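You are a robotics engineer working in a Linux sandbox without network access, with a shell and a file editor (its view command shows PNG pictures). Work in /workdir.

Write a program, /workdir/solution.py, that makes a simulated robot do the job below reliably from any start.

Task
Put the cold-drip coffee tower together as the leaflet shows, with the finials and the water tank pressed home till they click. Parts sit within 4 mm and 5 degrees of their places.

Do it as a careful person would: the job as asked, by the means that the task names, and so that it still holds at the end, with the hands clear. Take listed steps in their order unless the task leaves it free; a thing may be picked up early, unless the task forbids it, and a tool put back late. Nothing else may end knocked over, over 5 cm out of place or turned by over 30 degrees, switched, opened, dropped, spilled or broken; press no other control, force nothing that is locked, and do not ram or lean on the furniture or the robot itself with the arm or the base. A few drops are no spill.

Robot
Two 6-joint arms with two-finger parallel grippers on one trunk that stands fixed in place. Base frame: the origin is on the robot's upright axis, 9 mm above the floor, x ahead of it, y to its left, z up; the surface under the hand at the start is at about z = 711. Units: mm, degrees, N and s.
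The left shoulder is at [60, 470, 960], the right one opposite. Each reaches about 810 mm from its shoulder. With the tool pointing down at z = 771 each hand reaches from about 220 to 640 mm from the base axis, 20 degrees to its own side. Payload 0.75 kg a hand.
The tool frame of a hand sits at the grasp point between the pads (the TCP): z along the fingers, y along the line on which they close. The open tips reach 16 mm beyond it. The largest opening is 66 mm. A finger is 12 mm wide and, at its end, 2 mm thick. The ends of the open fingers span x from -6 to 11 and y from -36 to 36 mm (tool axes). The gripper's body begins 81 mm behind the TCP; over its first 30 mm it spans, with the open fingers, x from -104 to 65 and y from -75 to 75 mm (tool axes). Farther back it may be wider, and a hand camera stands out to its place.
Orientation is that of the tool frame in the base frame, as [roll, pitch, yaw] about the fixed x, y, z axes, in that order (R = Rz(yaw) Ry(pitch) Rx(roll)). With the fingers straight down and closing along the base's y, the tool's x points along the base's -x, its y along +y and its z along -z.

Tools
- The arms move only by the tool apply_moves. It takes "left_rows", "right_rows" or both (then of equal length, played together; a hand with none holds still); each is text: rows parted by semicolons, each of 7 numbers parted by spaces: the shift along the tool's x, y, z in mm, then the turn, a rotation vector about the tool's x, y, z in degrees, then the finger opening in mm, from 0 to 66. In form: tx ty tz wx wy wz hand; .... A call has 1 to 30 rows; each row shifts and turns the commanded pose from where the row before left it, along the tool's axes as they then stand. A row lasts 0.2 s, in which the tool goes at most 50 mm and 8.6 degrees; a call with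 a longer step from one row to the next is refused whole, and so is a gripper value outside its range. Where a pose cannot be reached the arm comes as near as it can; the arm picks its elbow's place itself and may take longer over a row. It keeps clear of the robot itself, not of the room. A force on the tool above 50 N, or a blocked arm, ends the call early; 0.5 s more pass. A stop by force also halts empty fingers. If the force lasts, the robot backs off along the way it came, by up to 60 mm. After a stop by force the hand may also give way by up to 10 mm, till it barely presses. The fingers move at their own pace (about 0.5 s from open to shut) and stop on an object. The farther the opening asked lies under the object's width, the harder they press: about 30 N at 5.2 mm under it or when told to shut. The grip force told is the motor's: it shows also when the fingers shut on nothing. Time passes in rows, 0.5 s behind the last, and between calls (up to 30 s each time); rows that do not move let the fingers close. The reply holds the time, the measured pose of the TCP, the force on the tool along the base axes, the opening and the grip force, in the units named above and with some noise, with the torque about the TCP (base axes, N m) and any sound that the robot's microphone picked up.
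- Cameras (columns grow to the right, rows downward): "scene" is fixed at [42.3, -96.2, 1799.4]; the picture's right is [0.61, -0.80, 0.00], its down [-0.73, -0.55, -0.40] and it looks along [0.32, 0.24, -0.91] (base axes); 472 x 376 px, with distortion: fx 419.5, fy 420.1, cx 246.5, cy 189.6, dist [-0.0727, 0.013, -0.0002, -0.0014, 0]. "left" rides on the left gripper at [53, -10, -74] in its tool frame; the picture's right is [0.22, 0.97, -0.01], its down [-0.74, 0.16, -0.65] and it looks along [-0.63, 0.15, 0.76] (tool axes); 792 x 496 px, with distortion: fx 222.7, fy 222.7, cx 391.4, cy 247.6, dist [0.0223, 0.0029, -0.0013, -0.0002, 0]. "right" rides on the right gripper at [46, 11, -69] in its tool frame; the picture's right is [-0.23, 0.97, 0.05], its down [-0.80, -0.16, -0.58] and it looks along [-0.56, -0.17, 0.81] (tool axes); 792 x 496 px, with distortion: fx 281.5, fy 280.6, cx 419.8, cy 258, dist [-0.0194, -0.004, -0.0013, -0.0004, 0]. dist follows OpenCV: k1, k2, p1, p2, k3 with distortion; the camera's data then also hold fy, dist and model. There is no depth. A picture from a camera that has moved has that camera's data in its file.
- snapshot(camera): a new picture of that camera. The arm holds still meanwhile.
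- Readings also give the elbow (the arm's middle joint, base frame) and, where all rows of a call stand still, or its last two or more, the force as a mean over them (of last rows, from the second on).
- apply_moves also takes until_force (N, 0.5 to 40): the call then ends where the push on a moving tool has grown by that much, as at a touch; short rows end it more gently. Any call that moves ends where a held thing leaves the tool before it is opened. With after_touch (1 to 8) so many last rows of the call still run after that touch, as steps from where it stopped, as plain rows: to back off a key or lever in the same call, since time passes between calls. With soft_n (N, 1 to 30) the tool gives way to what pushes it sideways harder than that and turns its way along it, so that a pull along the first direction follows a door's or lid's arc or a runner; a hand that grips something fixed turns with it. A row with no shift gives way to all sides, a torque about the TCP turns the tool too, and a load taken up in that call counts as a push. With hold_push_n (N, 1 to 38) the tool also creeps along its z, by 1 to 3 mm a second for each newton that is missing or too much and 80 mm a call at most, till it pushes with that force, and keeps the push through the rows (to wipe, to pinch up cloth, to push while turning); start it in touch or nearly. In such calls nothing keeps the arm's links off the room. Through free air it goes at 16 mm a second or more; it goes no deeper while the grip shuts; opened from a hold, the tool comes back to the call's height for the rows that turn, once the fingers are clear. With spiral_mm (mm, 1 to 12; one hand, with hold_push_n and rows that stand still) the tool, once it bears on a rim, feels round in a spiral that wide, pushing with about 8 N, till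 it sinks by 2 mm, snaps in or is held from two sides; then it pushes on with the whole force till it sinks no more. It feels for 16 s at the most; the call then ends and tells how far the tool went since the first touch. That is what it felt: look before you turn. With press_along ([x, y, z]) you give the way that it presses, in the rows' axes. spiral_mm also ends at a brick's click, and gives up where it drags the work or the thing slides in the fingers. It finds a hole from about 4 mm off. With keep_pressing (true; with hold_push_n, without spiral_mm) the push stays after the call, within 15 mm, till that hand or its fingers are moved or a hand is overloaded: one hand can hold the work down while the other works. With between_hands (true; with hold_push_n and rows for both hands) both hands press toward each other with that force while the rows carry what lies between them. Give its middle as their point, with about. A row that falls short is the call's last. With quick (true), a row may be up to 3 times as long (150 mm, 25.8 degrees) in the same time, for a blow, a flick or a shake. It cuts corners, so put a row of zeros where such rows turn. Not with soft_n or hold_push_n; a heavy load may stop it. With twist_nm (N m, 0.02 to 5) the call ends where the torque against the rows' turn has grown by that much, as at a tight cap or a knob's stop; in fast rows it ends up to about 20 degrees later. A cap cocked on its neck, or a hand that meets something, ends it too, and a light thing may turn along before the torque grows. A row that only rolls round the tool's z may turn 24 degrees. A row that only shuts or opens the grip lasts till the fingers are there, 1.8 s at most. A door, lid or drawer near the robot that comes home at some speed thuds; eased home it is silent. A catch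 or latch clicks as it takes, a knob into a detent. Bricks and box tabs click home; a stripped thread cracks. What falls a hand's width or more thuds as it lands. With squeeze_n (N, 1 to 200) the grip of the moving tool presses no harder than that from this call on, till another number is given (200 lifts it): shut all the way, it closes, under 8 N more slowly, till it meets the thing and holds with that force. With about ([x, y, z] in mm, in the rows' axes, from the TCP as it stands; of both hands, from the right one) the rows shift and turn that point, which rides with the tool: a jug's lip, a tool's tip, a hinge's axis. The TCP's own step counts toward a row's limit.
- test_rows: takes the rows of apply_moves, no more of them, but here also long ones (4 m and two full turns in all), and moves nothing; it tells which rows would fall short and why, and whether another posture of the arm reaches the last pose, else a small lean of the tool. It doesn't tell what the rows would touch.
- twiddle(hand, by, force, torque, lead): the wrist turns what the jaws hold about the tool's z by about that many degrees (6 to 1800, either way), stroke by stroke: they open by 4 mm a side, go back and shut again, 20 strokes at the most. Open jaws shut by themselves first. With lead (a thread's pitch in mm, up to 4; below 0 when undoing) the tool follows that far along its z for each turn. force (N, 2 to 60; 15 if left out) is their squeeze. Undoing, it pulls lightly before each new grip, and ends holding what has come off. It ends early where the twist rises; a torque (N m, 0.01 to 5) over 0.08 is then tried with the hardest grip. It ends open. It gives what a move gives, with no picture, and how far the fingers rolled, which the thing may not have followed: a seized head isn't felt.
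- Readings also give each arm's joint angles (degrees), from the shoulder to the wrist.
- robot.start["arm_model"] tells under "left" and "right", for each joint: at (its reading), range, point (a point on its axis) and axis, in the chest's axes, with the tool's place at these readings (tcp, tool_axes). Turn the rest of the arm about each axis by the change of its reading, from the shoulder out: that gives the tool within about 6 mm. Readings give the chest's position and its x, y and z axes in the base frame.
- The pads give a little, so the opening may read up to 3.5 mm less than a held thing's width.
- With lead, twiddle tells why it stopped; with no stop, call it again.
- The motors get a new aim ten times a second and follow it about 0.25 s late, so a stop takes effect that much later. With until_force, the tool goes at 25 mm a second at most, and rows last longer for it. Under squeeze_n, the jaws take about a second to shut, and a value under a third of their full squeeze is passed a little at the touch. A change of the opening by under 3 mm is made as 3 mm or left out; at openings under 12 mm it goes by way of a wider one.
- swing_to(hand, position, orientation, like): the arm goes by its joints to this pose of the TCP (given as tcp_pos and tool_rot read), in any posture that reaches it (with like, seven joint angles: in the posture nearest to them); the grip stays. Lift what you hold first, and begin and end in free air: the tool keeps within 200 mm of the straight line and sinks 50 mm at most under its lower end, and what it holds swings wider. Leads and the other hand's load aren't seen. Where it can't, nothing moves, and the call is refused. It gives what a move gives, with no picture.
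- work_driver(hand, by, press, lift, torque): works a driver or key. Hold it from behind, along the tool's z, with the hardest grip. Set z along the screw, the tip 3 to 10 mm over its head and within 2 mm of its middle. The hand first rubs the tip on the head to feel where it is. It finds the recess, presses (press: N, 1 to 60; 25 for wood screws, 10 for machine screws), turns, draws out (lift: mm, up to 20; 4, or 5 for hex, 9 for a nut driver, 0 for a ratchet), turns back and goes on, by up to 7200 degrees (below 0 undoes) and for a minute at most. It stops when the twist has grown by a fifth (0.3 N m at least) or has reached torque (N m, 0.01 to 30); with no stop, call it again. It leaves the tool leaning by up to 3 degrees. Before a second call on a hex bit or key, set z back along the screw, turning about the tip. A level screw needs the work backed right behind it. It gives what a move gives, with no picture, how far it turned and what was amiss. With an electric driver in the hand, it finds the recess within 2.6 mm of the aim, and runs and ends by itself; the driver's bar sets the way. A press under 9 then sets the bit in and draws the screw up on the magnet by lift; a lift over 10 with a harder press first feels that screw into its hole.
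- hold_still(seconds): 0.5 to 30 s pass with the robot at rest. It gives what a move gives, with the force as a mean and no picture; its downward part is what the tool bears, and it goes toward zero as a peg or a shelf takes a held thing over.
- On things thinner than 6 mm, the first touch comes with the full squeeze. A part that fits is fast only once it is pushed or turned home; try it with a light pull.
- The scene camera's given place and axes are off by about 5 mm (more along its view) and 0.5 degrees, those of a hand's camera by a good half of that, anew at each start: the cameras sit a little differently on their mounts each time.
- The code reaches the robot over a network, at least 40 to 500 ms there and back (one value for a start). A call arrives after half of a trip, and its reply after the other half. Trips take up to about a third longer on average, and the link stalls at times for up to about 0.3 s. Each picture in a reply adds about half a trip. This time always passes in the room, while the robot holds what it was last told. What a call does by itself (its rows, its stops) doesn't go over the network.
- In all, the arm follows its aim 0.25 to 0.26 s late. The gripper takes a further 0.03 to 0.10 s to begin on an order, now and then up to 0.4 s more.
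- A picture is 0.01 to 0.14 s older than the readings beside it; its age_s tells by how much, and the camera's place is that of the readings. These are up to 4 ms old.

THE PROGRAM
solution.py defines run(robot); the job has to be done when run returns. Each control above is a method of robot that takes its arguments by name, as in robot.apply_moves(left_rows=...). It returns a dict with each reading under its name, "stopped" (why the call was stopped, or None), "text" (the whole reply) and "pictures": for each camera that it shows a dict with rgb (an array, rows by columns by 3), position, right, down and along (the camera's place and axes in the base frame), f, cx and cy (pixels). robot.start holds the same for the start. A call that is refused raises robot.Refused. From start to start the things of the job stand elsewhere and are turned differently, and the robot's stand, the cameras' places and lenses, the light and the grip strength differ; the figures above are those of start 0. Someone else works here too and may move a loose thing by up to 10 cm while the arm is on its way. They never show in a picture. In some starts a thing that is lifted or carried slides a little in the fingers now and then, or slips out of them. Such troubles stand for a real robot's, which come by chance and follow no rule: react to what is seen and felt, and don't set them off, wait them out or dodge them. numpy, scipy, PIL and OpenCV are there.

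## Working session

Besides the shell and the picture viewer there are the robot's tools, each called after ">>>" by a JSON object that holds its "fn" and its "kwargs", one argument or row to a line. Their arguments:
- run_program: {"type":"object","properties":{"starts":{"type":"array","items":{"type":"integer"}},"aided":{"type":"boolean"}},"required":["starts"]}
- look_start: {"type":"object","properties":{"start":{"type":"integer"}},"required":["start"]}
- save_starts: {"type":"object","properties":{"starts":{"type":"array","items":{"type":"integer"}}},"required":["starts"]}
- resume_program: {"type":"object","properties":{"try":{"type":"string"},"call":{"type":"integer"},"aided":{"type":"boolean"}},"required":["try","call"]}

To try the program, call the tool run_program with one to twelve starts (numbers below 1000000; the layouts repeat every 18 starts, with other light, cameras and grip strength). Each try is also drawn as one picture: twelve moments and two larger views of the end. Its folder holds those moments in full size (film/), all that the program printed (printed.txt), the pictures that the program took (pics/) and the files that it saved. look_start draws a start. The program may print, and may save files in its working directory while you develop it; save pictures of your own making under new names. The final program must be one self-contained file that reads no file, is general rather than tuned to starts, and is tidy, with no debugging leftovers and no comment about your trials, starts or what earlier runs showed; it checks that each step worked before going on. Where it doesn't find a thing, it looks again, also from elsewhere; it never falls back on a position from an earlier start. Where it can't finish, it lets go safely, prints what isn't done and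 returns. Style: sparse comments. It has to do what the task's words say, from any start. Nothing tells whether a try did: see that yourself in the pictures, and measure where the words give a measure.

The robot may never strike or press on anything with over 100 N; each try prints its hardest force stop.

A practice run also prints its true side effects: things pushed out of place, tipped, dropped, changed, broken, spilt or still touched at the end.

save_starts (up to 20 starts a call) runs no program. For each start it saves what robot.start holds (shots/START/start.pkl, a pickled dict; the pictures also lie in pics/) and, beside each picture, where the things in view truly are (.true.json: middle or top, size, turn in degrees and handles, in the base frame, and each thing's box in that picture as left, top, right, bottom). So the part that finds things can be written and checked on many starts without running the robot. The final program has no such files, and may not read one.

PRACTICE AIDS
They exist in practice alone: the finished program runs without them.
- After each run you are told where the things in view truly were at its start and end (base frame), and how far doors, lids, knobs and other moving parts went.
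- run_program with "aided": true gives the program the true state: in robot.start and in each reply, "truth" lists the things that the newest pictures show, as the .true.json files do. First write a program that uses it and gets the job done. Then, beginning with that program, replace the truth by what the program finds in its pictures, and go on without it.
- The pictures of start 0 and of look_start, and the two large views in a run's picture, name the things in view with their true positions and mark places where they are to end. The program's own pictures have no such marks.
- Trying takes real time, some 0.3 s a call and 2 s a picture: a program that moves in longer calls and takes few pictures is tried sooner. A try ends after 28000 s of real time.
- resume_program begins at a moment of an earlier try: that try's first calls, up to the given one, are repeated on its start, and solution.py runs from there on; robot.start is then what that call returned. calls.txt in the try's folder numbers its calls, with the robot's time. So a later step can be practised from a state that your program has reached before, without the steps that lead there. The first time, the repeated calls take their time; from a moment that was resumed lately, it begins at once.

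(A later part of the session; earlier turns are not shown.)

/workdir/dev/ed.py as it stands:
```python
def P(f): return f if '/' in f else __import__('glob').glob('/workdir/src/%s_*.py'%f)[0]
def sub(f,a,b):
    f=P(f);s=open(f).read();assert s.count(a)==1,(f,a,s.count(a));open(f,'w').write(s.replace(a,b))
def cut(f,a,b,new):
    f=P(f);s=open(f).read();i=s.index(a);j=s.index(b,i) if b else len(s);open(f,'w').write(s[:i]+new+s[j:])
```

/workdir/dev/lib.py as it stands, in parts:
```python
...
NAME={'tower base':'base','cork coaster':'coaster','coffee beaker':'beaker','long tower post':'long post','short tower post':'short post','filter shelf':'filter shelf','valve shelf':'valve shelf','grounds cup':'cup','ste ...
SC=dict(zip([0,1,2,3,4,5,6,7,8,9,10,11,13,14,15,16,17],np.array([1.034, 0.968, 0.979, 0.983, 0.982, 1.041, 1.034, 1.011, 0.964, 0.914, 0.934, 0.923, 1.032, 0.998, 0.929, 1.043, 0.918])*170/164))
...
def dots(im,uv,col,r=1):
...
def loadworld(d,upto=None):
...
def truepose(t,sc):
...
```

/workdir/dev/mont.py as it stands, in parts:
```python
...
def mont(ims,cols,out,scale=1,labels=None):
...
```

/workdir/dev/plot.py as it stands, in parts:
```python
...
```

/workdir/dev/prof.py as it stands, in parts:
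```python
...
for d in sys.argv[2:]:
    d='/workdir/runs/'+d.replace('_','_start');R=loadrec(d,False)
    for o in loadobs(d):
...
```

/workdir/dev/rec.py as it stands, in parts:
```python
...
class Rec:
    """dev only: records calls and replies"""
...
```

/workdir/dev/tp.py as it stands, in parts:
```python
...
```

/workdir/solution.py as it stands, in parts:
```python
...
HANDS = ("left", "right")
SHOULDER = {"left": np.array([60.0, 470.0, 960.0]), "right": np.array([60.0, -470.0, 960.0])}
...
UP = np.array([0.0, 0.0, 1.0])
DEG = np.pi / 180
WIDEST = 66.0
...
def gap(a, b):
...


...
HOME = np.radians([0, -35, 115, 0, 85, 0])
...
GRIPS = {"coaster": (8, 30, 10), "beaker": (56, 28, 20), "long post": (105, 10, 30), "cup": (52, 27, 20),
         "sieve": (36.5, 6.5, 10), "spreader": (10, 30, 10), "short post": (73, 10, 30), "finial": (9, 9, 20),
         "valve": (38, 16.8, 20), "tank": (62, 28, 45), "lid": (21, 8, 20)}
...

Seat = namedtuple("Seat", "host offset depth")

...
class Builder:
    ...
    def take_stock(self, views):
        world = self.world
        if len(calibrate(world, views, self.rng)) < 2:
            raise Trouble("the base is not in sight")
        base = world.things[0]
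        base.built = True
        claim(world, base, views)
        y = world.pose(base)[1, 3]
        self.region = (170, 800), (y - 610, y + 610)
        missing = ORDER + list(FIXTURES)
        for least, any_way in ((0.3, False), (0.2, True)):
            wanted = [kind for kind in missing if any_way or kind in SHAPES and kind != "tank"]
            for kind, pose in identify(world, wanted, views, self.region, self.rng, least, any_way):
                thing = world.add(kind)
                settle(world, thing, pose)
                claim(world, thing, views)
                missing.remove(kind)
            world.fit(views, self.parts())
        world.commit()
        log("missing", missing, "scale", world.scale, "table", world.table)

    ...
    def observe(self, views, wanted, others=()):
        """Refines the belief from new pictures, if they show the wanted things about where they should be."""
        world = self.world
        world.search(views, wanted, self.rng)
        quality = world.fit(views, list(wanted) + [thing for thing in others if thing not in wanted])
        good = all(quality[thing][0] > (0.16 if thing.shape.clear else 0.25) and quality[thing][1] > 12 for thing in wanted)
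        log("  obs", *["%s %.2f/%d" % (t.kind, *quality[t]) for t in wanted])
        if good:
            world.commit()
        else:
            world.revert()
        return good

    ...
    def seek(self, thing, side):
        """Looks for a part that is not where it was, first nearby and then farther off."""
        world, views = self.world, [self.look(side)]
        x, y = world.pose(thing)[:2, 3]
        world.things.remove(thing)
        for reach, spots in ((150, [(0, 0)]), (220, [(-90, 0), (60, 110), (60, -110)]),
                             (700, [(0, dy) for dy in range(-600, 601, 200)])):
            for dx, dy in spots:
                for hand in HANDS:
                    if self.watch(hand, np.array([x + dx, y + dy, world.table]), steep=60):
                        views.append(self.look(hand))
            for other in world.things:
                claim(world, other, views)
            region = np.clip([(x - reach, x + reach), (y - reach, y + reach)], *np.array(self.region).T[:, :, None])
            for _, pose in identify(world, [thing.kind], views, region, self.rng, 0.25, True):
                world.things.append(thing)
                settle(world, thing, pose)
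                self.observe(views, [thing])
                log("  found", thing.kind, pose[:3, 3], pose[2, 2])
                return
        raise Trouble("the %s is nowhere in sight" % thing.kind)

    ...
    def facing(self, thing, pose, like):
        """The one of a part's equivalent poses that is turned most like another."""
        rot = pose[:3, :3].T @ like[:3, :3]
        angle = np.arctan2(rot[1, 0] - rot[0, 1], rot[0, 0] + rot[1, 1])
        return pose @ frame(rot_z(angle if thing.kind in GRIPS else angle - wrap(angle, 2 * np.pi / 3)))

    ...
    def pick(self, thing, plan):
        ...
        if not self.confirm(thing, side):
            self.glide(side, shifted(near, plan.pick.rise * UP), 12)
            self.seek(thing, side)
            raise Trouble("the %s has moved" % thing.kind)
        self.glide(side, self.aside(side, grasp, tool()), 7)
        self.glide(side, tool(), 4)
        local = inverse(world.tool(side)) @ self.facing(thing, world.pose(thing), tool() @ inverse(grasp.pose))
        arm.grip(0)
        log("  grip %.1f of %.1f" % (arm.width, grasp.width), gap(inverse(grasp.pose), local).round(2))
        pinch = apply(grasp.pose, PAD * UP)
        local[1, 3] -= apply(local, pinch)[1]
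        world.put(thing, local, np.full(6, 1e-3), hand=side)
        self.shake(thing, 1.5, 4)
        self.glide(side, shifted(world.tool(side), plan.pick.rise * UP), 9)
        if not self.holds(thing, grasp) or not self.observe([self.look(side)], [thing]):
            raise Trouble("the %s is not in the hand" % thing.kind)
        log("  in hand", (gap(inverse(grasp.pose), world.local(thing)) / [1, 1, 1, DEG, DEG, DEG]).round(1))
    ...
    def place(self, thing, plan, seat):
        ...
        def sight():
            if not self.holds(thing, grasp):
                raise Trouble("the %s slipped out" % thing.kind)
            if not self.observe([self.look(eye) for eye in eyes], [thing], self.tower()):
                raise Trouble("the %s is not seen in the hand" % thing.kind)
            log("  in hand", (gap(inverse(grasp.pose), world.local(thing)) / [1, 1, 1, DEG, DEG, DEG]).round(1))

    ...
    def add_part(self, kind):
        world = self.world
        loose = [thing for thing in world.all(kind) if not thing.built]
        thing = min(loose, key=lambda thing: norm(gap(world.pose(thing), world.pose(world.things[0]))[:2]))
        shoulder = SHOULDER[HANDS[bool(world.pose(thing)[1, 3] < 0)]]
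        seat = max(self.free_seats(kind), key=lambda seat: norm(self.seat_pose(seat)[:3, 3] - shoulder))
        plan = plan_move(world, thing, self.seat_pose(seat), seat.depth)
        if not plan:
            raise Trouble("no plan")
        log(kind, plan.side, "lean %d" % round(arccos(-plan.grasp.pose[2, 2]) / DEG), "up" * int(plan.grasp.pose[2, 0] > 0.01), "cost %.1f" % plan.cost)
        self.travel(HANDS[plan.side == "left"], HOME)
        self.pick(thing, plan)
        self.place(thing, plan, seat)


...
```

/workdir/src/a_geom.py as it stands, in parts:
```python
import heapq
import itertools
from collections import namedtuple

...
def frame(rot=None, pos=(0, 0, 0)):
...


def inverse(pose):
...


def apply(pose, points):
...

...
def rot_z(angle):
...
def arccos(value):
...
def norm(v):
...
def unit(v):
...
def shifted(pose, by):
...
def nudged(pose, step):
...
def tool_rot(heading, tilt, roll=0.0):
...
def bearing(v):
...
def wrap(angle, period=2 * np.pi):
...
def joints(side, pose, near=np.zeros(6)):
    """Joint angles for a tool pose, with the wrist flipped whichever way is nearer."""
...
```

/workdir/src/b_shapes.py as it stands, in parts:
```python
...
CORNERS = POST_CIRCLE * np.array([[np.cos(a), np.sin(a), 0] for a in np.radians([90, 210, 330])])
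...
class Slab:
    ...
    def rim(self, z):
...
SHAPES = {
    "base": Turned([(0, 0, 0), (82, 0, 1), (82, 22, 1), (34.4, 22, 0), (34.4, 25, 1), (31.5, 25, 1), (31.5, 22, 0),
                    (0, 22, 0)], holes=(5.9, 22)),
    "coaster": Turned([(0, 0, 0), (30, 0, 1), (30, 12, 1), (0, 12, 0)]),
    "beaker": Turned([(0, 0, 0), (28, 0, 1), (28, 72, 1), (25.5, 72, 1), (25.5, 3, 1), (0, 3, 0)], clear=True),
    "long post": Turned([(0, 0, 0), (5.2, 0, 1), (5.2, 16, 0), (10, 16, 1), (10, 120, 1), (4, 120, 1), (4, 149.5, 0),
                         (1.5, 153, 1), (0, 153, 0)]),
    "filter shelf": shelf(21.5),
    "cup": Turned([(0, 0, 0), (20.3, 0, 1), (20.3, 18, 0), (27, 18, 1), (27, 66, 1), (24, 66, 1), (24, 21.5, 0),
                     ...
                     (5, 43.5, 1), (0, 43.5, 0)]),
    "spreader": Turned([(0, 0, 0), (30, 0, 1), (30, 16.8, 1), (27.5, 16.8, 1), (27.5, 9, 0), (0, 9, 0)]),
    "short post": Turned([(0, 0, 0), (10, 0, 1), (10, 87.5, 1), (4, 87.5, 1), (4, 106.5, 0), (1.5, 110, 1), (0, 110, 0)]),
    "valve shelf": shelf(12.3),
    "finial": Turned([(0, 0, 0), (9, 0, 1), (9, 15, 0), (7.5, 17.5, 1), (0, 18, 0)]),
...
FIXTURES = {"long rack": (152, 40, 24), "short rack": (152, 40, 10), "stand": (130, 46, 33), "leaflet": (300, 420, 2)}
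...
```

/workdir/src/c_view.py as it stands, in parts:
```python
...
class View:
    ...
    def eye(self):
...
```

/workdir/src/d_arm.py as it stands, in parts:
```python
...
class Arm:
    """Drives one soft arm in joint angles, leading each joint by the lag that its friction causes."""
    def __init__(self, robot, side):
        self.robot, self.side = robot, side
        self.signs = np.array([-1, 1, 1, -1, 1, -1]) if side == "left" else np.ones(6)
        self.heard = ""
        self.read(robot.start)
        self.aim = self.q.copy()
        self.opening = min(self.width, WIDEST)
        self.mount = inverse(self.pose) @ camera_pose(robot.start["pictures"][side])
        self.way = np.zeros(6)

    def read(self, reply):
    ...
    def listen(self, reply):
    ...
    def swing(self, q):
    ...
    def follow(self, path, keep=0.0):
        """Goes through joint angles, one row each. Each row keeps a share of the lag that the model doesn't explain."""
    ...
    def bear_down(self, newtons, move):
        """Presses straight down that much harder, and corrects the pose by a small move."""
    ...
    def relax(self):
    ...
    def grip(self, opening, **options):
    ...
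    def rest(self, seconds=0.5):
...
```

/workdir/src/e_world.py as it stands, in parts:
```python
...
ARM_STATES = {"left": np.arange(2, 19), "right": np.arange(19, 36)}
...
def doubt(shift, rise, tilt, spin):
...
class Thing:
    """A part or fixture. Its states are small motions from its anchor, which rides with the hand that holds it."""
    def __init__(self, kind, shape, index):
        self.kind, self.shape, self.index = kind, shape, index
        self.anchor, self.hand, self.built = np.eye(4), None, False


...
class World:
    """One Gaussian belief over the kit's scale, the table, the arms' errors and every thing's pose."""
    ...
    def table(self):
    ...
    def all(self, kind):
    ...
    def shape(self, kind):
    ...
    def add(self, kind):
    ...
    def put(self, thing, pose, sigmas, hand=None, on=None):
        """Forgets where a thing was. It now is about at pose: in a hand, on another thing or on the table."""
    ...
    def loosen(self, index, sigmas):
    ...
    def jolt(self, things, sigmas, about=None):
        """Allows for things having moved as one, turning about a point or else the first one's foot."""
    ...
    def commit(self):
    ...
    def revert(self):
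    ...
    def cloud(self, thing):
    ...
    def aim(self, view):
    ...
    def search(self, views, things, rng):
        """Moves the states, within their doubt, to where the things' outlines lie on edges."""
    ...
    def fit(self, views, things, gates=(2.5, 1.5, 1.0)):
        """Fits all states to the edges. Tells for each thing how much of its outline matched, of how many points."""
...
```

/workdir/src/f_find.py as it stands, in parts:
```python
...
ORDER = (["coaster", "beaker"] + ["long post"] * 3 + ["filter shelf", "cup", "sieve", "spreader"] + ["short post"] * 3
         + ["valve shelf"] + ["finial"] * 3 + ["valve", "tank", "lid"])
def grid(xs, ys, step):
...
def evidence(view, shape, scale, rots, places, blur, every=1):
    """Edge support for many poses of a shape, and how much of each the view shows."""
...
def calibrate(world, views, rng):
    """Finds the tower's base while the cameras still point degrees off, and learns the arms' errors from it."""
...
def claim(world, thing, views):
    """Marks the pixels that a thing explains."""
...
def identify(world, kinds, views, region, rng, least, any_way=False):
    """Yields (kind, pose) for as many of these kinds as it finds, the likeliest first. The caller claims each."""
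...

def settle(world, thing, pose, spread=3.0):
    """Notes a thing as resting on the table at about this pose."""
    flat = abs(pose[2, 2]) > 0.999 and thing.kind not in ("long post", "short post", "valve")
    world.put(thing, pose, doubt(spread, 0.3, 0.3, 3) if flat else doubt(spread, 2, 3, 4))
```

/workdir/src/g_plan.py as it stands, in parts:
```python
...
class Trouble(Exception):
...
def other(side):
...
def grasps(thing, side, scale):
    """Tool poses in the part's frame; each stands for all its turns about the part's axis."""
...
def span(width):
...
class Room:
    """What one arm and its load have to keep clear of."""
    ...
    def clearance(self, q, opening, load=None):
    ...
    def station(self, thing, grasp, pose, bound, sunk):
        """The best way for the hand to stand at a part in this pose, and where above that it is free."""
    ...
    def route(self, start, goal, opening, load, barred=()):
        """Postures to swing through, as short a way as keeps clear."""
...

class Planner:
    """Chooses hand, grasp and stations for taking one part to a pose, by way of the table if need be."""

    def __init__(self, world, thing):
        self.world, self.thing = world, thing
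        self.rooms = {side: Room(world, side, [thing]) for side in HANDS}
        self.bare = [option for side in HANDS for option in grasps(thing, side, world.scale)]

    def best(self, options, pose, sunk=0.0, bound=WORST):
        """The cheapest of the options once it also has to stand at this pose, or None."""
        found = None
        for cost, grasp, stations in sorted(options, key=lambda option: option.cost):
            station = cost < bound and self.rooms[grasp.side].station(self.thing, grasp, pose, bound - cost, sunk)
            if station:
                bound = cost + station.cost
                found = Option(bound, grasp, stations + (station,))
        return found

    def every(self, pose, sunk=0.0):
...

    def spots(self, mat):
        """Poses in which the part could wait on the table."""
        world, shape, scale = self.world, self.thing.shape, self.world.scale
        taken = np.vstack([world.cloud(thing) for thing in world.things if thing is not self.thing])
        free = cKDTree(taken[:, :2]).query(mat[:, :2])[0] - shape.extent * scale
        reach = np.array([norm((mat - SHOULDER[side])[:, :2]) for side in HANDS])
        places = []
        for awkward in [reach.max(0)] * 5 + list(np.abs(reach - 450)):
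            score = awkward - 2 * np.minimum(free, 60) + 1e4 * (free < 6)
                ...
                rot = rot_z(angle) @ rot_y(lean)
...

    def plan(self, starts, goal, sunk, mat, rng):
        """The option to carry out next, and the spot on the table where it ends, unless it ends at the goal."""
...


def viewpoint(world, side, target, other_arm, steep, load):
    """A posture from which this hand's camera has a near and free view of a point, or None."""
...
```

```bash
cd /workdir && cat > src/h_job.py <<'E'


# ---------------------------------------------------------------- looking and moving

# Hand poses that together see the whole mat, for the right arm: (bearing, distance, tilt, roll, swerve).
SURVEY = [(0, 280, -15, 0, 0), (-20, 220, -15, -50, 0), (-20, 340, -15, -80, 0), (-20, 460, -15, -80, 0),
          (0, 460, -15, -80, 0), (15, 470, 0, 0, 0), (50, 460, 15, -40, 0), (40, 220, 15, -40, 0), (50, 280, 15, -40, 0),
          (60, 400, -15, 40, 0), (62, 400, 35, 20, -25), (44, 410, 35, 60, 25)]


def log(*a):
    pass


def shown(pose, goal):
    return (gap(goal, pose) / [1, 1, 1, DEG, DEG, DEG]).round(1)


class Lost(Exception):
    """Raised with a thing that is not where it should be."""


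def spread_over(world):
    """Places on the table between the things that lie on it."""
    cells = grid((215, 800), (-800, 800), 15).reshape(-1, 3)
    middles = [world.cloud(thing).mean(0)[:2] for thing in world.things]
    return cells[Delaunay(middles).find_simplex(cells[:, :2]) >= 0]


class Rig:
    """The two arms with their cameras, and what they know of the table."""

    def __init__(self, robot):
        self.robot = robot
        self.arms = {side: Arm(robot, side) for side in HANDS}
        self.world = World(self.arms)
        self.rng = np.random.default_rng(0)
        self.base = self.region = self.mat = None

    def tower(self):
        return [thing for thing in self.world.things if thing.built]

    def missing(self):
        return list((Counter(ORDER + list(FIXTURES)) - Counter(thing.kind for thing in self.world.things)).elements())

    def held(self, side):
        return next((thing for thing in self.world.things if thing.hand == side), None)

    def load(self, side):
        thing = self.held(side)
        return thing and (thing.shape, self.world.local(thing))

    def look(self, side):
        reply = self.robot.snapshot(camera=side)
        self.arms[side].listen(reply)
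        return self.world.view(side, reply["pictures"][side])

    def survey(self):
        world, views = self.world, []
        for arm in self.arms.values():
            arm.swing(HOME)
        for side, arm in self.arms.items():
            sign = DEG if side == "right" else -DEG
            for angle, distance, tilt, roll, swerve in SURVEY:
                at = SHOULDER[side] + rot_z(sign * angle)[:, 0] * distance - 5 * UP
                arm.swing(joints(side, frame(tool_rot(sign * (angle + swerve), tilt * DEG, sign * roll), at)))
                arm.rest()
                views.append(self.look(side))
            arm.swing(HOME)
        if len(calibrate(world, views, self.rng)) < 2:
            raise Trouble("the base is not in sight")
        self.base = world.things[0]
        self.base.built = True
        y = world.pose(self.base)[1, 3]
        self.region = (170, 800), (y - 610, y + 610)
        self.take_stock([kind for kind in ORDER if kind != "tank"], views, self.region, 0.3, False)
        world.fit(views, world.things)
        self.take_stock(self.missing(), views, self.region, 0.2, True)
        world.fit(views, [thing for thing in world.things if thing.kind in SHAPES])
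        world.commit()
        self.mat = spread_over(world)
        log("missing", self.missing(), "scale", world.scale, "table", world.table)

    def take_stock(self, kinds, views, region, least, any_way):
        world, found = self.world, []
        for view in views:
            view.claimed[:] = 0
        for thing in world.things:
            claim(world, thing, views)
        for kind, pose in identify(world, kinds, views, region, self.rng, least, any_way):
            found.append(world.add(kind))
            settle(world, found[-1], pose)
            claim(world, found[-1], views)
        return found

    def observe(self, views, wanted, others=()):
        """Refines the belief from new pictures if they show the wanted things; else tells which they don't show."""
        world = self.world
        for view in views:
            view.slack = np.zeros(6)
        world.search(views, wanted, self.rng)
        quality = world.fit(views, list(wanted) + [thing for thing in others if thing not in wanted])
        unseen = [thing for thing in wanted if quality[thing][0] < (0.16 if thing.shape.clear else 0.25) or quality[thing][1] < 12]
        log("  obs", *["%s %.2f/%d" % (t.kind, *quality[t]) for t in wanted], "BAD" * bool(unseen))
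        if unseen:
            world.revert()
        else:
            world.commit()
        return unseen

    def confirm(self, thing, side):
        """Checks that a loose part and its neighbours still lie where they were, and measures the part afresh."""
        world, view = self.world, self.look(side)
        world.loosen(thing.index, doubt(2.5, 0.3, 0.3, 3) if lies_flat(thing, world.pose(thing)) else doubt(2.5, 1.5, 2, 4))
        if self.observe([view], [thing]):
            raise Lost(thing)
        for neighbour in world.things:
            if not neighbour.built and neighbour is not thing:
                pose = world.pose(neighbour)
                support, weight = evidence(view, neighbour.shape, world.scale, pose[None, :3, :3], pose[None, :3, 3], 3)[:, 0]
                if weight > 0.3:
                    log("   near", neighbour.kind, "%.2f %.2f" % (support / weight, weight))

    def seek(self, kind, x, y):
        """Looks for a part, first round a place and then farther off."""
        world, views = self.world, []
        everywhere = [(cell[0] - x, cell[1] - y) for cell in grid((300, 700), self.region[1], 240).reshape(-1, 3)]
        for reach, least, spots in ((150, 0.33, [(0, 0)]), (240, 0.28, [(-90, 0), (60, 110), (60, -110)]), (1500, 0.22, everywhere)):
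            for (dx, dy), side in itertools.product(spots, HANDS):
                if self.watch(side, np.array([x + dx, y + dy, world.table]), steep=60):
                    self.arms[side].rest()
                    views.append(self.look(side))
            region = np.clip([(x - reach, x + reach), (y - reach, y + reach)], *np.array(self.region).T[:, :, None])
            for thing in self.take_stock([kind], views, region, least, True):
                self.observe(views, [thing])
                log("  found", kind, world.pose(thing)[:3, 3], world.pose(thing)[2, 2])
                return
        raise Trouble("the %s is nowhere in sight" % kind)

    def travel(self, side, goal):
        arm, world, barred = self.arms[side], self.world, []
        room = Room(world, side, other_arm=[self.arms[other(side)].q])
        while np.abs(goal - arm.q).max() > 3 * DEG:
            way = room.route(arm.q, goal, arm.width, self.load(side), barred)
            try:
                for q in way:
                    arm.swing(q)
                    if arm.stopped:
                        log("  swing STOP", arm.stopped)
                break
            except self.robot.Refused as refusal:
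                log("  refused", refusal)
                barred.append(q)
        world.loosen(ARM_STATES[side][:9], [0.06 * DEG] * 6 + [0.5] * 3)

    def watch(self, side, target, planned=(), steep=30):
        q = viewpoint(self.world, side, target, [self.arms[other(side)].q, *planned], steep, self.load(side))
        if q is not None:
            with contextlib.suppress(Trouble):
                self.travel(side, q)
                return True
        return False

    def glide(self, side, goal, step):
        """Takes the tool to a pose, easing out; on a way down it is over the goal before it arrives."""
        arm, world = self.arms[side], self.world
        start, path = world.tool(side), [arm.q]
        move = gap(start, goal)
        count = int(norm(move * [1, 1, 1, 150, 150, 150]) / step * 1.4) + 1
        haste = np.array([1.4, 1.4, 1, 1.4, 1.4, 1.4])
        for share in np.sin(np.arange(1, count + 1) / count * np.pi / 2) ** 1.3:
            path.append(world.joints(side, nudged(start, move * np.minimum(1, share * haste)), path[-1]))
        arm.follow(path[1:], keep=0.9)
        log("    glide", shown(world.tool(side), goal), arm.force, arm.stopped or "")

    def inch(self, side, wanted, way, stride):
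        """Steps along a way, correcting what is off it, till the wanted shift is made or something resists."""
        arm = self.arms[side]
        pushes, owed = [-arm.force @ way], 0.0
        while wanted() @ way > 0.7:
            ahead = wanted() @ way
            step = min(ahead, np.clip(ahead / 2, 2.2, stride))
            arm.shift(wanted() + (step - ahead) * way)
            owed = 0.7 * max(owed, 0) + step - ahead + wanted() @ way
            pushes.append(-arm.force @ way)
            log("      inch", wanted().round(1), "step %.1f owed %.1f" % (step, owed), arm.force, arm.stopped or "")
            if arm.stopped or owed > 3.5 or pushes[-1] - np.median(pushes[:-1]) > 5.5:
                return False
        return True


# ---------------------------------------------------------------- the job

# Where each part goes: (what carries it, height of its foot on that, how deep it slides in or on).
SEATS = {"coaster": ("base", 22, 3), "beaker": ("coaster", 12, 0), "long post": ("base", 6, 16),
         "filter shelf": ("base", 126.6, 33), "cup": ("filter shelf", -8, 18), "sieve": ("cup", 21.5, 44.5),
         "spreader": ("cup", 60, 6), "short post": ("long post", 130.4, 23), "valve shelf": ("base", 224.6, 22.5),
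         "finial": ("short post", 97.8, 12.5), "valve": ("valve shelf", -16, 26), "tank": ("valve", 34, 14),
         "lid": ("tank", 86, 5)}
CLICKS = ("finial", "tank")
ATTEMPTS, PECKS, HARDEST_PUSH = 10, 8, 38

Seat = namedtuple("Seat", "host offset depth")


def facing(thing, pose, like):
    """The one of a part's equivalent poses that is turned most like another."""
    rot = pose[:3, :3].T @ like[:3, :3]
    angle = np.arctan2(rot[1, 0] - rot[0, 1], rot[0, 0] + rot[1, 1])
    return pose @ frame(rot_z(angle if thing.kind in GRIPS else angle - wrap(angle, 2 * np.pi / 3)))


def aside(grasp, tool):
    """Round parts that nearly fill the open hand are slid in and out sideways, by this shift."""
    back = unit(np.cross(tool[:3, 1], UP))
    return back * np.sign(back @ (SHOULDER[grasp.side] - tool[:3, 3])) * 16 * (grasp.width > WIDEST - 7)


class Builder(Rig):
    def seat_pose(self, seat):
        if not seat.host:
            return seat.offset
        spin = rot_z(bearing(self.world.pose(self.base)[:3, 0]))
        return frame(spin, apply(self.world.pose(seat.host), seat.offset * self.world.scale))

    def offset(self, thing, seat):
        pose = self.world.pose(thing)
        return gap(facing(thing, self.seat_pose(seat), pose), pose)

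    def sits(self, thing, seat, within):
        off = self.offset(thing, seat)
        return max(norm(off[:2]), off[2], norm(off[3:]) / (1.4 * DEG)) < within

    def choose(self, kind):
        """The loose part of a kind that is nearest to the base, and the free seat farthest from its side."""
        world = self.world
        host, height, depth = SEATS[kind]
        offsets = CORNERS if kind == "long post" else [np.zeros(3)]
        seats = [Seat(thing, offset + height * UP, depth * world.scale) for thing in world.all(host) for offset in offsets]
        seats = [seat for seat in seats
                 if all(norm(self.offset(thing, seat)[:2]) > 20 for thing in world.all(kind) if thing.built)]
        thing = min((thing for thing in world.all(kind) if not thing.built),
                    key=lambda thing: (not thing.hand, norm(gap(world.pose(thing), world.pose(self.base))[:2])))
        shoulder = SHOULDER[thing.hand or HANDS[bool(world.pose(thing)[1, 3] < 0)]]
        return thing, max(seats, key=lambda seat: norm(self.seat_pose(seat)[:3, 3] - shoulder))

    def feel(self, thing, grasp):
        if abs(self.arms[grasp.side].width - grasp.width + 1.2) > 4.5:
            log("  WIDTH", self.arms[grasp.side].width)
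            raise Lost(thing)

    def sight(self, thing, grasp, eyes, slide, others=()):
        """Measures how a part sits in the hand, allowing for it to have slid and turned between the fingertips."""
        self.feel(thing, grasp)
        views = [self.look(eye) for eye in eyes]
        for shift, tilt in ((slide, 2.5 * slide), (4, 10), (4, 20)):
            self.world.jolt([thing], np.array([shift, shift / 3, shift, tilt * DEG / 2, tilt * DEG, tilt * DEG / 2]), 10 * UP)
            if not self.observe(views, [thing], others):
                log("  in hand", shown(self.world.local(thing), inverse(grasp.pose)))
                return
        raise Lost(thing)

    def pick(self, thing, grasp, station):
        world, side, arm = self.world, grasp.side, self.arms[grasp.side]

        def tool():
            return facing(thing, world.pose(thing), station.pose @ inverse(grasp.pose)) @ grasp.pose

        def wanted():
            return gap(world.tool(side), tool())[:3]

        self.travel(other(side), HOME)
        self.travel(side, world.joints(side, station.above, station.q))
        arm.rest()
        self.confirm(thing, side)
        arm.opening = span(grasp.width)
        back, lift = aside(grasp, tool()), gap(station.pose, station.above)[:3]
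        clear = world.cloud(thing)[:, 2].max() + 22 - tool()[2, 3]
        self.glide(side, shifted(tool(), back + min(clear, lift[2]) * UP), 10)
        self.confirm(thing, side)
        if not back.any() and wanted()[2] < -25:
            self.glide(side, shifted(tool(), 10 * UP), 6)
        self.inch(side, lambda: wanted() + back, -UP, 6)
        if back.any():
            self.inch(side, wanted, -unit(back), 6)
        local = inverse(world.tool(side)) @ tool() @ inverse(grasp.pose)
        arm.grip(0)
        log("  grip %.1f of %.1f" % (arm.width, grasp.width), shown(local, inverse(grasp.pose)))
        self.feel(thing, grasp)
        local[1, 3] -= apply(local @ grasp.pose, 10 * UP)[1]
        world.put(thing, local, np.full(6, 1e-3), hand=side)
        self.glide(side, shifted(world.tool(side), lift), 9)
        self.sight(thing, grasp, [side], 1.5)

    def press(self, side):
        """Bears down harder and harder, holding the tool's line, till something clicks."""
        arm, world = self.arms[side], self.world
        line, arm.heard = world.tool(side), ""
        for _ in range(16):
            move = gap(world.tool(side), line)
            arm.bear_down(4, 0.7 * move * [1, 1, 0, 1, 1, 1])
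            log("      press", shown(world.tool(side), line), arm.force, arm.width, arm.heard, arm.stopped or "")
            if "click" in arm.heard or arm.stopped or arm.force[2] > HARDEST_PUSH:
                break
        arm.relax()
        return "click" in arm.heard

    def insert(self, thing, grasp, station, seat, eyes):
        """Lowers a held part into its seat, drawing back and looking afresh whenever it meets a rim."""
        world, side, arm = self.world, grasp.side, self.arms[grasp.side]
        for peck in range(PECKS):
            goal = facing(thing, self.seat_pose(seat), station.pose @ inverse(grasp.pose))
            height = np.clip(self.offset(thing, seat)[2], 0, seat.depth) + 7.5
            self.glide(side, shifted(goal, height * UP) @ inverse(world.local(thing)), 8)
            self.sight(thing, grasp, eyes, 0.5, self.tower())
            if norm(self.offset(thing, seat)[3:]) > 1.2 * DEG:
                self.glide(side, shifted(goal, (height - 1) * UP) @ inverse(world.local(thing)), 4)
            probe = self.rng.normal(size=3) * [1, 1, 0] * min(0.2 * peck, 0.9) * bool(seat.depth)
            for level, stride in ((seat.depth - 4, 2.5), (-1.5, 5)):
                if not self.inch(side, lambda: probe + max(level, -1.5) * UP - self.offset(thing, seat)[:3], -UP, stride):
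                    break
            arm.relax()
            world.jolt(self.tower(), doubt(0.5, 0.05, 0.02, 0.3))
            log("  at", peck, shown(world.pose(thing), goal))
            if not seat.host:
                return True
            if self.offset(thing, seat)[2] < max(2.5, seat.depth / 2):
                if thing.kind in CLICKS:
                    thing.clicked = self.press(side)
                    return True
                self.sight(thing, grasp, eyes, 0.5, self.tower())
                log("  seen at", self.offset(thing, seat) / [1, 1, 1, DEG, DEG, DEG])
                if self.sits(thing, seat, 1.7 + 0.15 * peck) or (seat.depth > 9 and self.offset(thing, seat)[2] < 3 + peck):
                    return True
        return False

    def place(self, thing, grasp, station, seat):
        world, side, arm = self.world, grasp.side, self.arms[grasp.side]
        self.travel(side, world.joints(side, station.above, station.q))
        self.feel(thing, grasp)
        mouth = self.seat_pose(seat)[:3, 3] + seat.depth * UP
        eyes = HANDS if seat.host and self.watch(other(side), mouth, [station.q]) else [side]
        arm.rest()
        self.sight(thing, grasp, eyes, 1.5, self.tower())
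        if not self.insert(thing, grasp, station, seat, eyes):
            self.glide(side, station.above, 9)
            return
        pose, lift = world.pose(thing), gap(station.pose, station.above)[:3]
        arm.grip(span(grasp.width))
        world.put(thing, pose, doubt(1.5, 2, 2, 1), on=seat.host)
        away = shifted(world.tool(side), aside(grasp, world.tool(side)))
        if aside(grasp, away).any():
            self.glide(side, shifted(away, 2 * UP), 5)
        self.glide(side, shifted(away, lift), 9)
        arm.grip(WIDEST)
        if seat.host:
            views = [self.look(eye) for eye in eyes]
            unseen = self.observe(views, [thing], self.tower())
            log("  end", self.offset(thing, seat) / [1, 1, 1, DEG, DEG, DEG])
            if unseen:
                raise Lost(thing)
            thing.built = self.sits(thing, seat, 3) and (thing.clicked or thing.kind not in CLICKS)

    def move(self, kind):
        """Takes the next part of a kind to its seat, or to a spot on the table from which it can get there."""
        world = self.world
        thing, seat = self.choose(kind)
        planner, goal = Planner(world, thing), self.seat_pose(seat)
        if not thing.hand:
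            option, _ = planner.plan(planner.every(world.pose(thing)), goal, seat.depth, self.mat, self.rng)
            log(kind.upper(), option.grasp.side, "lean %d" % round(arccos(-option.grasp.pose[2, 2]) / DEG), "up" * int(option.grasp.pose[2, 0] > 0.01), "cost %.1f" % option.cost)
            thing.grasp = option.grasp
            self.pick(thing, option.grasp, option.stations[0])
        grasp = thing.grasp._replace(pose=inverse(world.local(thing)))
        option, spot = planner.plan([Option(0.0, grasp, ())], goal, seat.depth, self.mat, self.rng)
        if spot is not None:
            log("  RELAY", spot[:3, 3], spot[2, 2])
        self.place(thing, grasp, option.stations[-1], seat if spot is None else Seat(None, spot, 0))

    def withdraw(self, side):
        """Raises a hand till it is free."""
        arm, world = self.arms[side], self.world
        room, tool = Room(world, side), world.tool(side)
        for rise in range(0, 200, 20):
            if room.clearance(world.joints(side, shifted(tool, rise * UP), arm.q), arm.width, self.load(side)) > 22:
                break
        if rise:
            self.glide(side, shifted(tool, rise * UP), 9)

    def recover(self, thing):
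        world = self.world
        x, y = world.pose(thing)[:2, 3]
        log("  LOST", thing.kind, world.pose(thing)[:3, 3], thing.hand, self.arms["left"].heard, self.arms["right"].heard)
        if thing.hand and self.arms[thing.hand].width > 4:
            raise Trouble("the %s is not seen in the hand" % thing.kind)
        for side, arm in self.arms.items():
            if not arm.opening:
                arm.grip(arm.width + 12)
            self.withdraw(side)
            if arm.opening < WIDEST:
                arm.grip(WIDEST)
        world.things.remove(thing)
        self.seek(thing.kind, x, y)

    def add_part(self, kind):
        done = len(self.tower())
        for _ in range(ATTEMPTS):
            if all(thing.built for thing in self.world.all(kind)):
                self.seek(kind, *self.world.pose(self.base)[:2, 3])
            try:
                self.move(kind)
            except Lost as lost:
                self.recover(*lost.args)
            if len(self.tower()) > done:
                return
        raise Trouble("the %s does not go into its place" % kind)
E
python3 - <<'E'
exec(open('/workdir/dev/ed.py').read())
sub('a','import heapq\n','import contextlib\nimport heapq\n')
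sub('a','import namedtuple','import Counter, namedtuple')
sub('e','self.anchor, self.hand, self.built = np.eye(4), None, False','self.anchor, self.hand, self.grasp = np.eye(4), None, None\n        self.built = self.clicked = False')
cut('f','def settle',None,'''def lies_flat(thing, pose):
    return abs(pose[2, 2]) > 0.999 and thing.kind not in ("long post", "short post", "valve")


def settle(world, thing, pose):
    """Notes a thing as resting on the table at about this pose."""
    world.put(thing, pose, doubt(3, 0.3, 0.3, 3) if lies_flat(thing, pose) else doubt(3, 2, 3, 4))
''')
E
cat > dev/e2.py <<'E'

import traceback,glob
np.set_printoptions(precision=1,suppress=True,linewidth=200)
_L=None;_T=[0]
def log(*a):
    _T[0]=_R.last.get('time_s',_T[0]);print('%d/%d'%(_R.n,_T[0]),*a,file=_L,flush=True)
def save(b,i):
    r=b.robot;b.robot=None
    for a in b.arms.values(): a.robot=None
    sh=[t.shape for t in b.world.things]
    st=dict(x=b.world.x,mean=b.world.mean,cov=b.world.cov,things=[{k:v for k,v in vars(t).items() if k not in('shape','grasp','seat')} for t in b.world.things],arms={h:dict(vars(a)) for h,a in b.arms.items()},region=b.region,mat=b.mat,n=r.n,i=i)
    pickle.dump(st,open('s%d.pkl'%i,'wb'));b.robot=r;log('saved',i)
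    for a in b.arms.values(): a.robot=r
def load(robot,f):
    st=pickle.load(open(f,'rb'));b=Builder.__new__(Builder);b.robot=robot;b.arms={}
    for h,d in st['arms'].items(): a=b.arms[h]=Arm.__new__(Arm);vars(a).update(d);a.robot=robot
    w=b.world=World(b.arms);w.x,w.mean,w.cov=st['x'],st['mean'],st['cov']
    for d in st['things']: t=Thing(d['kind'],w.shape(d['kind']),d['index']);vars(t).update(d);w.things.append(t)
    b.rng=np.random.default_rng(1);b.base=w.things[0];b.region=st['region'];b.mat=st['mat'];return b,st['i']
_obs=Rig.observe
def _observe(self,views,wanted,*a,**k):
    bad=_obs(self,views,wanted,*a,**k);w=self.world
    for v in views: w.aim(v)
    pickle.dump(dict(n=_R.n,ok=not bad,views=[(v.side,v.n,v.pose,v.postures,v.slack) for v in views],x=w.x.copy(),things=[(t.kind,t.index,t.anchor,t.hand,t.built) for t in w.things],wanted=[w.things.index(t) for t in wanted],mounts={h:a.mount for h,a in self.arms.items()}),_O);_O.flush();return bad
Rig.observe=_observe
_look=Rig.look
def _lk(self,side):
    v=_look(self,side);v.n=_R.n;return v
Rig.look=_lk
def run(robot):
    global _L,_R,_O
    cv2.setNumThreads(1)
    _R=robot=Rec(robot);_L=open('log.txt','w');_O=open('obs.pkl','wb')
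    if robot.start.get('time_s',1)>0: b,first=load(robot,open('/workdir/dev/resume.txt').read().strip())
    else: b=Builder(robot);b.survey();first=0;save(b,0)
    for i,kind in list(enumerate(ORDER))[first:]:
        try: b.add_part(kind)
        except Trouble as t: log('TROUBLE',t);print(i,t);return
        except Exception: log(traceback.format_exc());print(i,'crash');return
        save(b,i+1)
    for h in HANDS: b.travel(h,HOME)
    print('done; cpu %d'%time.process_time())
E
cd dev; export OMP_NUM_THREADS=1 OPENBLAS_NUM_THREADS=1; (python3 tp.py 0 1 2 3 4 5 > /tmp/a.txt 2>&1 & python3 tp.py 6 7 8 9 10 11 > /tmp/b.txt 2>&1; wait); cat /tmp/a.txt /tmp/b.txt
```

```text
0 14s [428. 188.] cor r10:5> l0:4 | spr l40:9 | fil r50:19 | fil r10:4> l10:3 | fil r50:11 | lid r10:1> l20:1
1 6s [407.  19.] 
2 10s [ 353. -109.] sie l0:1> r0:3
3 5s [351.   3.] valve MISSING
4 11s [400. 111.] cor r30:10 | vaf l30u:10 | fil r10u:4> l10:3
5 17s [410. 162.] cor r20:5> l0:4 | fif r10:6> l20:5 | spr r50:9 | fil r30:7> l10:3 | fil r10u:3> l10:3 | lid r20:2> l20:1
6 10s [424.  66.] fif r30:11 | vaf r10u:4> l10:4 | fil r10u:3> l20:4
7 11s [477.  19.] sie r20:2> l20:4 | vaf r30u:12> l20:5 | fil r50:15
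8 7s [337. -21.] 
9 8s [398.  14.] fil NOPLAN
10 8s [323.  43.] fil NOPLAN
11 6s [353.  70.] fil r40:9
```

```bash
cd /workdir/dev; export OMP_NUM_THREADS=1 OPENBLAS_NUM_THREADS=1; python3 - <<'E'
exec(open("/workdir/dev/lib.py").read())
ims=[]
for s in (9,10,0,7):
    w,V,tr=pickle.load(open(f'/tmp/w{s}.pkl','rb'));del V
    print(s,[w.pose(t)[:3,3].round().tolist()+[round(w.pose(t)[2,2],1)] for t in w.all('finial')])
    im=np.zeros((360,640,3),'u1')
    for t in w.things:
        c=w.cloud(t);dots(im,np.c_[320-(c[:,1]-50)/2,420-c[:,0]/2],(0,255,255) if t.kind=='finial' else (200,200,200) if t.kind in SHAPES else (255,100,0),.5)
    ims.append(im)
mont(ims,2,'../v/a.png')
E
```

```text
9 [[537.0, -324.0, 711.0, np.float64(1.0)], [517.0, 10.0, 711.0, np.float64(1.0)], [540.0, -197.0, 712.0, np.float64(1.0)]]
10 [[303.0, -284.0, 725.0, np.float64(1.0)], [516.0, -287.0, 724.0, np.float64(1.0)], [177.0, 341.0, 731.0, np.float64(0.0)]]
0 [[400.0, -174.0, 712.0, np.float64(1.0)], [555.0, 16.0, 712.0, np.float64(1.0)], [524.0, -254.0, 712.0, np.float64(1.0)]]
7 [[414.0, -368.0, 716.0, np.float64(1.0)], [526.0, -477.0, 716.0, np.float64(1.0)], [527.0, -284.0, 716.0, np.float64(1.0)]]
```

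View /workdir/v/a.png

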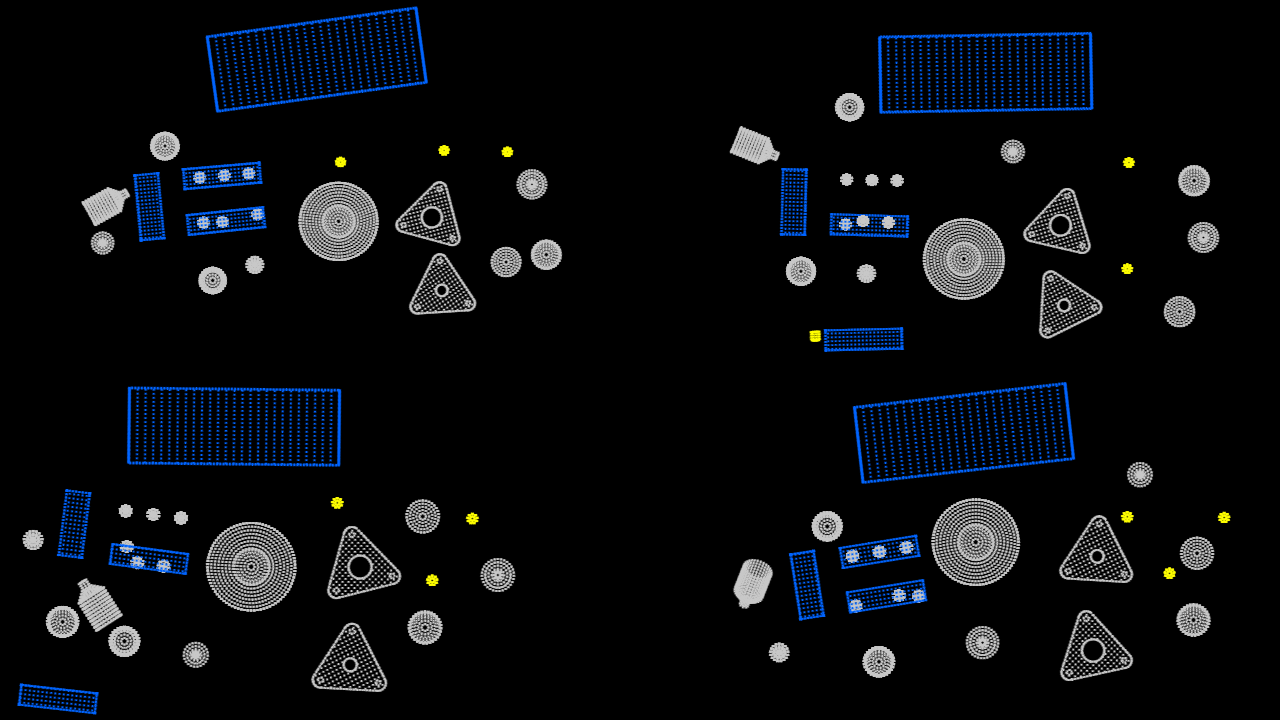

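```bash
cd /workdir && python3 - <<'E'
exec(open('/workdir/dev/ed.py').read())
sub('a','import contextlib\n','import contextlib\nimport copy\n')
sub('h','''            arm.swing(HOME)
        if len(calibrate''','''            arm.swing(HOME)
        self.take_in(views)

    def take_in(self, views):
        world = self.world
        if len(calibrate''')
sub('h','''        world, views = self.world, []
        for arm in self.arms.values():
            arm.swing(HOME)''','''        views = []
        for arm in self.arms.values():
            arm.swing(HOME)''')
cut('g','class Planner','    def best','''class Planner:
    """Chooses hand, grasp and stations for taking one part to a pose, by way of the table if need be."""

    def __init__(self, world, thing, mat):
        self.world, self.thing, self.mat = world, thing, mat
        self.rooms = {side: Room(world, side, [thing]) for side in HANDS}
        self.bare = [option for side in HANDS for option in grasps(thing, side, world.scale)]

''')
sub('g','''    def spots(self, mat):
        """Poses in which the part could wait on the table."""
        world, shape, scale = self.world, self.thing.shape, self.world.scale
''','''    def starts(self):
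        thing = self.thing
        if thing.hand:
            return [Option(0.0, thing.grasp._replace(pose=inverse(self.world.local(thing))), ())]
        return self.every(self.world.pose(thing))

    def spots(self, mat):
        """Poses in which the part could wait on the table."""
        world, shape, scale = self.world, self.thing.shape, self.world.scale
''')
cut('g','    def plan(','def viewpoint','''    def park(self):
        """The option for setting the part down well away from the tower, and the spot."""
        away = norm((self.mat - self.world.pose(self.world.things[0])[:3, 3])[:, :2]) > 200 + self.thing.shape.extent
        starts = self.starts()
        found = [(self.best(starts, spot), spot) for spot in self.spots(self.mat[away])]
        found = [(option, spot) for option, spot in found if option]
        if not found:
            raise Trouble("there is no room to put the %s down" % self.thing.kind)
        return min(found, key=lambda entry: entry[0].cost)

    def plan(self, goal, sunk, rng):
        """The option to carry out next, and the spot on the table where it ends, unless it ends at the goal."""
        starts = self.starts()
        chosen, via = self.best(starts, goal, sunk), None
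        bound = chosen.cost - DETOUR if chosen else 2 * WORST
        if bound > DETOUR:
            ends, spots = self.every(goal, sunk), list(self.spots(self.mat))
            least = min([option.cost for option in ends] + [bound])
            for spot in spots:
                first = self.best(starts, spot, 0, bound - least)
                second = first and self.best(ends, spot, 0, bound - first.cost)
                if second:
                    chosen, via, bound = first, spot, first.cost + second.cost
            for spot in rng.permutation(spots):
                if ends and not chosen:
                    chosen, via = self.best(starts, spot), spot
        if not chosen:
            raise Trouble("no hand can bring the %s to its place" % self.thing.kind)
        return chosen, via


''')
cut('h','    def move(self','    def withdraw','''    def move(self, thing, seat):
        """Takes a part to its seat or to a spot from which it can get there; with no seat, out of the way."""
        def plan():
            planner = Planner(self.world, thing, self.mat)
            return planner.plan(self.seat_pose(seat), seat.depth, self.rng) if seat else planner.park()

        if not thing.hand:
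            option, _ = plan()
            log(thing.kind.upper(), option.grasp.side, "lean %d" % round(arccos(-option.grasp.pose[2, 2]) / DEG), "up" * int(option.grasp.pose[2, 0] > 0.01), "cost %.1f" % option.cost)
            thing.grasp = option.grasp
            self.pick(thing, option.grasp, option.stations[0])
        option, spot = plan()
        if spot is not None:
            log("  RELAY", spot[:3, 3], spot[2, 2])
        self.place(thing, option.grasp, option.stations[-1], seat if spot is None else Seat(None, spot, 0))

    def hemmed_in(self):
        """Builds the tower in thought, and returns a part that it would put out of easy reach, if there is one."""
        trial = copy.deepcopy(self, {id(self.robot): None})
        for kind in ORDER[:min([ORDER.index(kind) for kind in self.missing() if kind in ORDER] + [len(ORDER)])]:
            thing, seat = trial.choose(kind)
            real = self.world.things[trial.world.things.index(thing)]
            now, later = (Planner(world, part, self.mat).effort() for world, part in ((self.world, real), (trial.world, thing)))
            if later > now + 2 * DETOUR:
                return real
            trial.world.put(thing, trial.seat_pose(seat), doubt(1, 1, 1, 1))
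            thing.built = True
        return None

    def clear_site(self):
        for thing in itertools.islice(iter(self.hemmed_in, None), ATTEMPTS):
            try:
                self.move(thing, None)
            except Lost as lost:
                self.recover(*lost.args)

''')
sub('h','self.move(kind)','self.move(*self.choose(kind))')
sub('g','''    def starts(self):''','''    def effort(self):
        option = self.best(self.bare, self.world.pose(self.thing))
        return option.cost if option else 2 * WORST

    def starts(self):''')
sub('dev/e2.py','b.survey();first=0','b.survey();b.clear_site();first=0')
E
cat > dev/t.py <<'E'
exec(open("/workdir/dev/lib.py").read())
for s in map(int,sys.argv[1:]):
    t0=time.time()
    w,V,tr=loadworld(f'../runs/008_start{s}')
    for a in w.arms.values(): a.robot=None
    b=Builder.__new__(Builder);b.world=w;b.arms=w.arms;b.rng=np.random.default_rng(0);b.robot=None;b.take_in(V)
    off=gap(truepose(tr[0],SC[s])[1],w.pose(w.things[0]))[:3]
    E=[(min([99]+[norm(w.pose(th)[:3,3]-truepose(t,SC[s])[1][:3,3]-off) for th in w.all(NAME[t['name']])]),t['name']) for t in tr]
    print(s,round(time.time()-t0),'sc%.3f'%(w.scale-SC[s]),b.missing(),[(n,int(e)) for e,n in E if e>4],flush=True)
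    pickle.dump(b,open(f'/tmp/w{s}.pkl','wb'))
E
cat > dev/tp.py <<'E'
exec(open("/workdir/dev/lib.py").read())
for s in map(int,sys.argv[1:]):
    b=pickle.load(open(f'/tmp/w{s}.pkl','rb'));w=b.world;out=[];t0=time.time()
    for t in w.things: t.shape=w.shape(t.kind)
    for th in itertools.islice(iter(b.hemmed_in,None),4):
        o,via=Planner(w,th,b.mat).park();out.append('PARK %s %.0f'%(th.kind,o.cost));settle(w,th,via)
    for kind in ORDER:
        if all(t.built for t in w.all(kind)): out.append(kind+' MISSING');break
        th,seat=b.choose(kind);txt=kind[:2]+kind[-1]
        for k in range(3):
            try: o,via=Planner(w,th,b.mat).plan(b.seat_pose(seat),seat.depth,b.rng)
            except Trouble: txt+=' NOPLAN';break
            txt+=' %s%d%s:%.0f'%(o.grasp.side[0],round(arccos(-o.grasp.pose[2,2])/DEG),'u'*int(o.grasp.pose[2,0]>.01),o.cost)
            if via is None: break
            settle(w,th,via);txt+='>'
        if '>' in txt or 'NO' in txt or o.cost>8 or kind=='tank': out.append(txt)
        w.put(th,b.seat_pose(seat),doubt(1,1,1,1),on=seat.host);th.built=True
    print(s,'%.0fs'%(time.time()-t0),w.pose(w.things[0])[:2,3].round(),' | '.join(out),flush=True)
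E
cat > dev/map.py <<'E'
exec(open("/workdir/dev/lib.py").read())
ims=[]
for s in sys.argv[1:]:
    if '_' in s:
        st=pickle.load(open('/workdir/runs/'+s.split(':')[0].replace('_','_start')+'/s%s.pkl'%(s+':0').split(':')[1],'rb'));w=World({});w.x=st['x']
        for d in st['things']: t=Thing(d['kind'],w.shape(d['kind']),d['index']);vars(t).update(d);w.things.append(t)
    else: w=pickle.load(open(f'/tmp/w{s}.pkl','rb')).world
    im=np.zeros((220,420,3),'u1');im[-1]=im[:,-1]=90
    for t in w.things:
        c=w.cloud(t);dots(im,np.c_[210-(c[:,1]-50)/3,270-c[:,0]/3],(0,255,255) if t.kind=='finial' else (0,160,255) if t.kind=='valve' else (160,160,160) if t.kind in SHAPES else (255,100,0),.3)
    ims.append(im)
mont(ims,3,'/workdir/v/a.png',1,sys.argv[1:])
E
cd dev; export OMP_NUM_THREADS=1 OPENBLAS_NUM_THREADS=1; ( (python3 t.py 0 1 2 3 4 5; python3 tp.py 0 1 2 3 4 5) > /tmp/a.txt 2>&1 & (python3 t.py 6 7 8 9 10 11; python3 tp.py 6 7 8 9 10 11) > /tmp/b.txt 2>&1; wait); cat /tmp/a.txt /tmp/b.txt; python3 map.py 0 1 2 3 4 5 6 7 8 9 10 11
```

```text
0 32 sc-0.005 [] []
1 39 sc-0.004 [] []
2 28 sc-0.006 [] []
3 41 sc-0.005 ['tank'] [('drip valve', 33)]
4 42 sc-0.006 [] []
5 38 sc-0.006 [] []
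0 18s [428. 188.] cor r20:6> l0:4 | spr l40:9 | fil r50:18 | fil r10:4> l10:3 | fil r50:11 | tak l60:1 | lid r10:1> l20:1
1 9s [407.  19.] tak l90:4
2 13s [ 353. -109.] sie l0:1> r10:3 | tak l60:1
3 9s [351.   3.] tank MISSING
4 14s [400. 111.] cor r30:10 | vaf l30u:10 | fil r10u:4> l10:3 | tak l90:5
5 20s [410. 162.] cor r20:5> l0:4 | fif r10:6> l20:5 | spr r50:9 | fil r30:7> l10:3 | fil r10u:4> l10:3 | tak l60:2 | lid r20:2> l20:1
6 36 sc-0.005 [] []
7 35 sc-0.007 [] []
8 30 sc-0.006 [] []
9 44 sc-0.007 [] []
10 35 sc-0.005 [] []
11 40 sc-0.005 [] [('coffee beaker', 4)]
6 14s [424.  66.] fif r30:11 | vaf r0:4> l20:5 | fil r10u:3> l20:4 | tak l60:2
7 14s [477.  19.] sie r20:2> l20:4 | vaf r30u:12> l20:5 | fil r50:15 | tak l50:1
8 10s [336. -22.] tak l60:1
9 14s [398.  14.] PARK finial 10 | tak l60:2
10 11s [323.  43.] fil NOPLAN | tak l80:2
11 9s [352.  70.] fil r40:9 | tak l80:3
```

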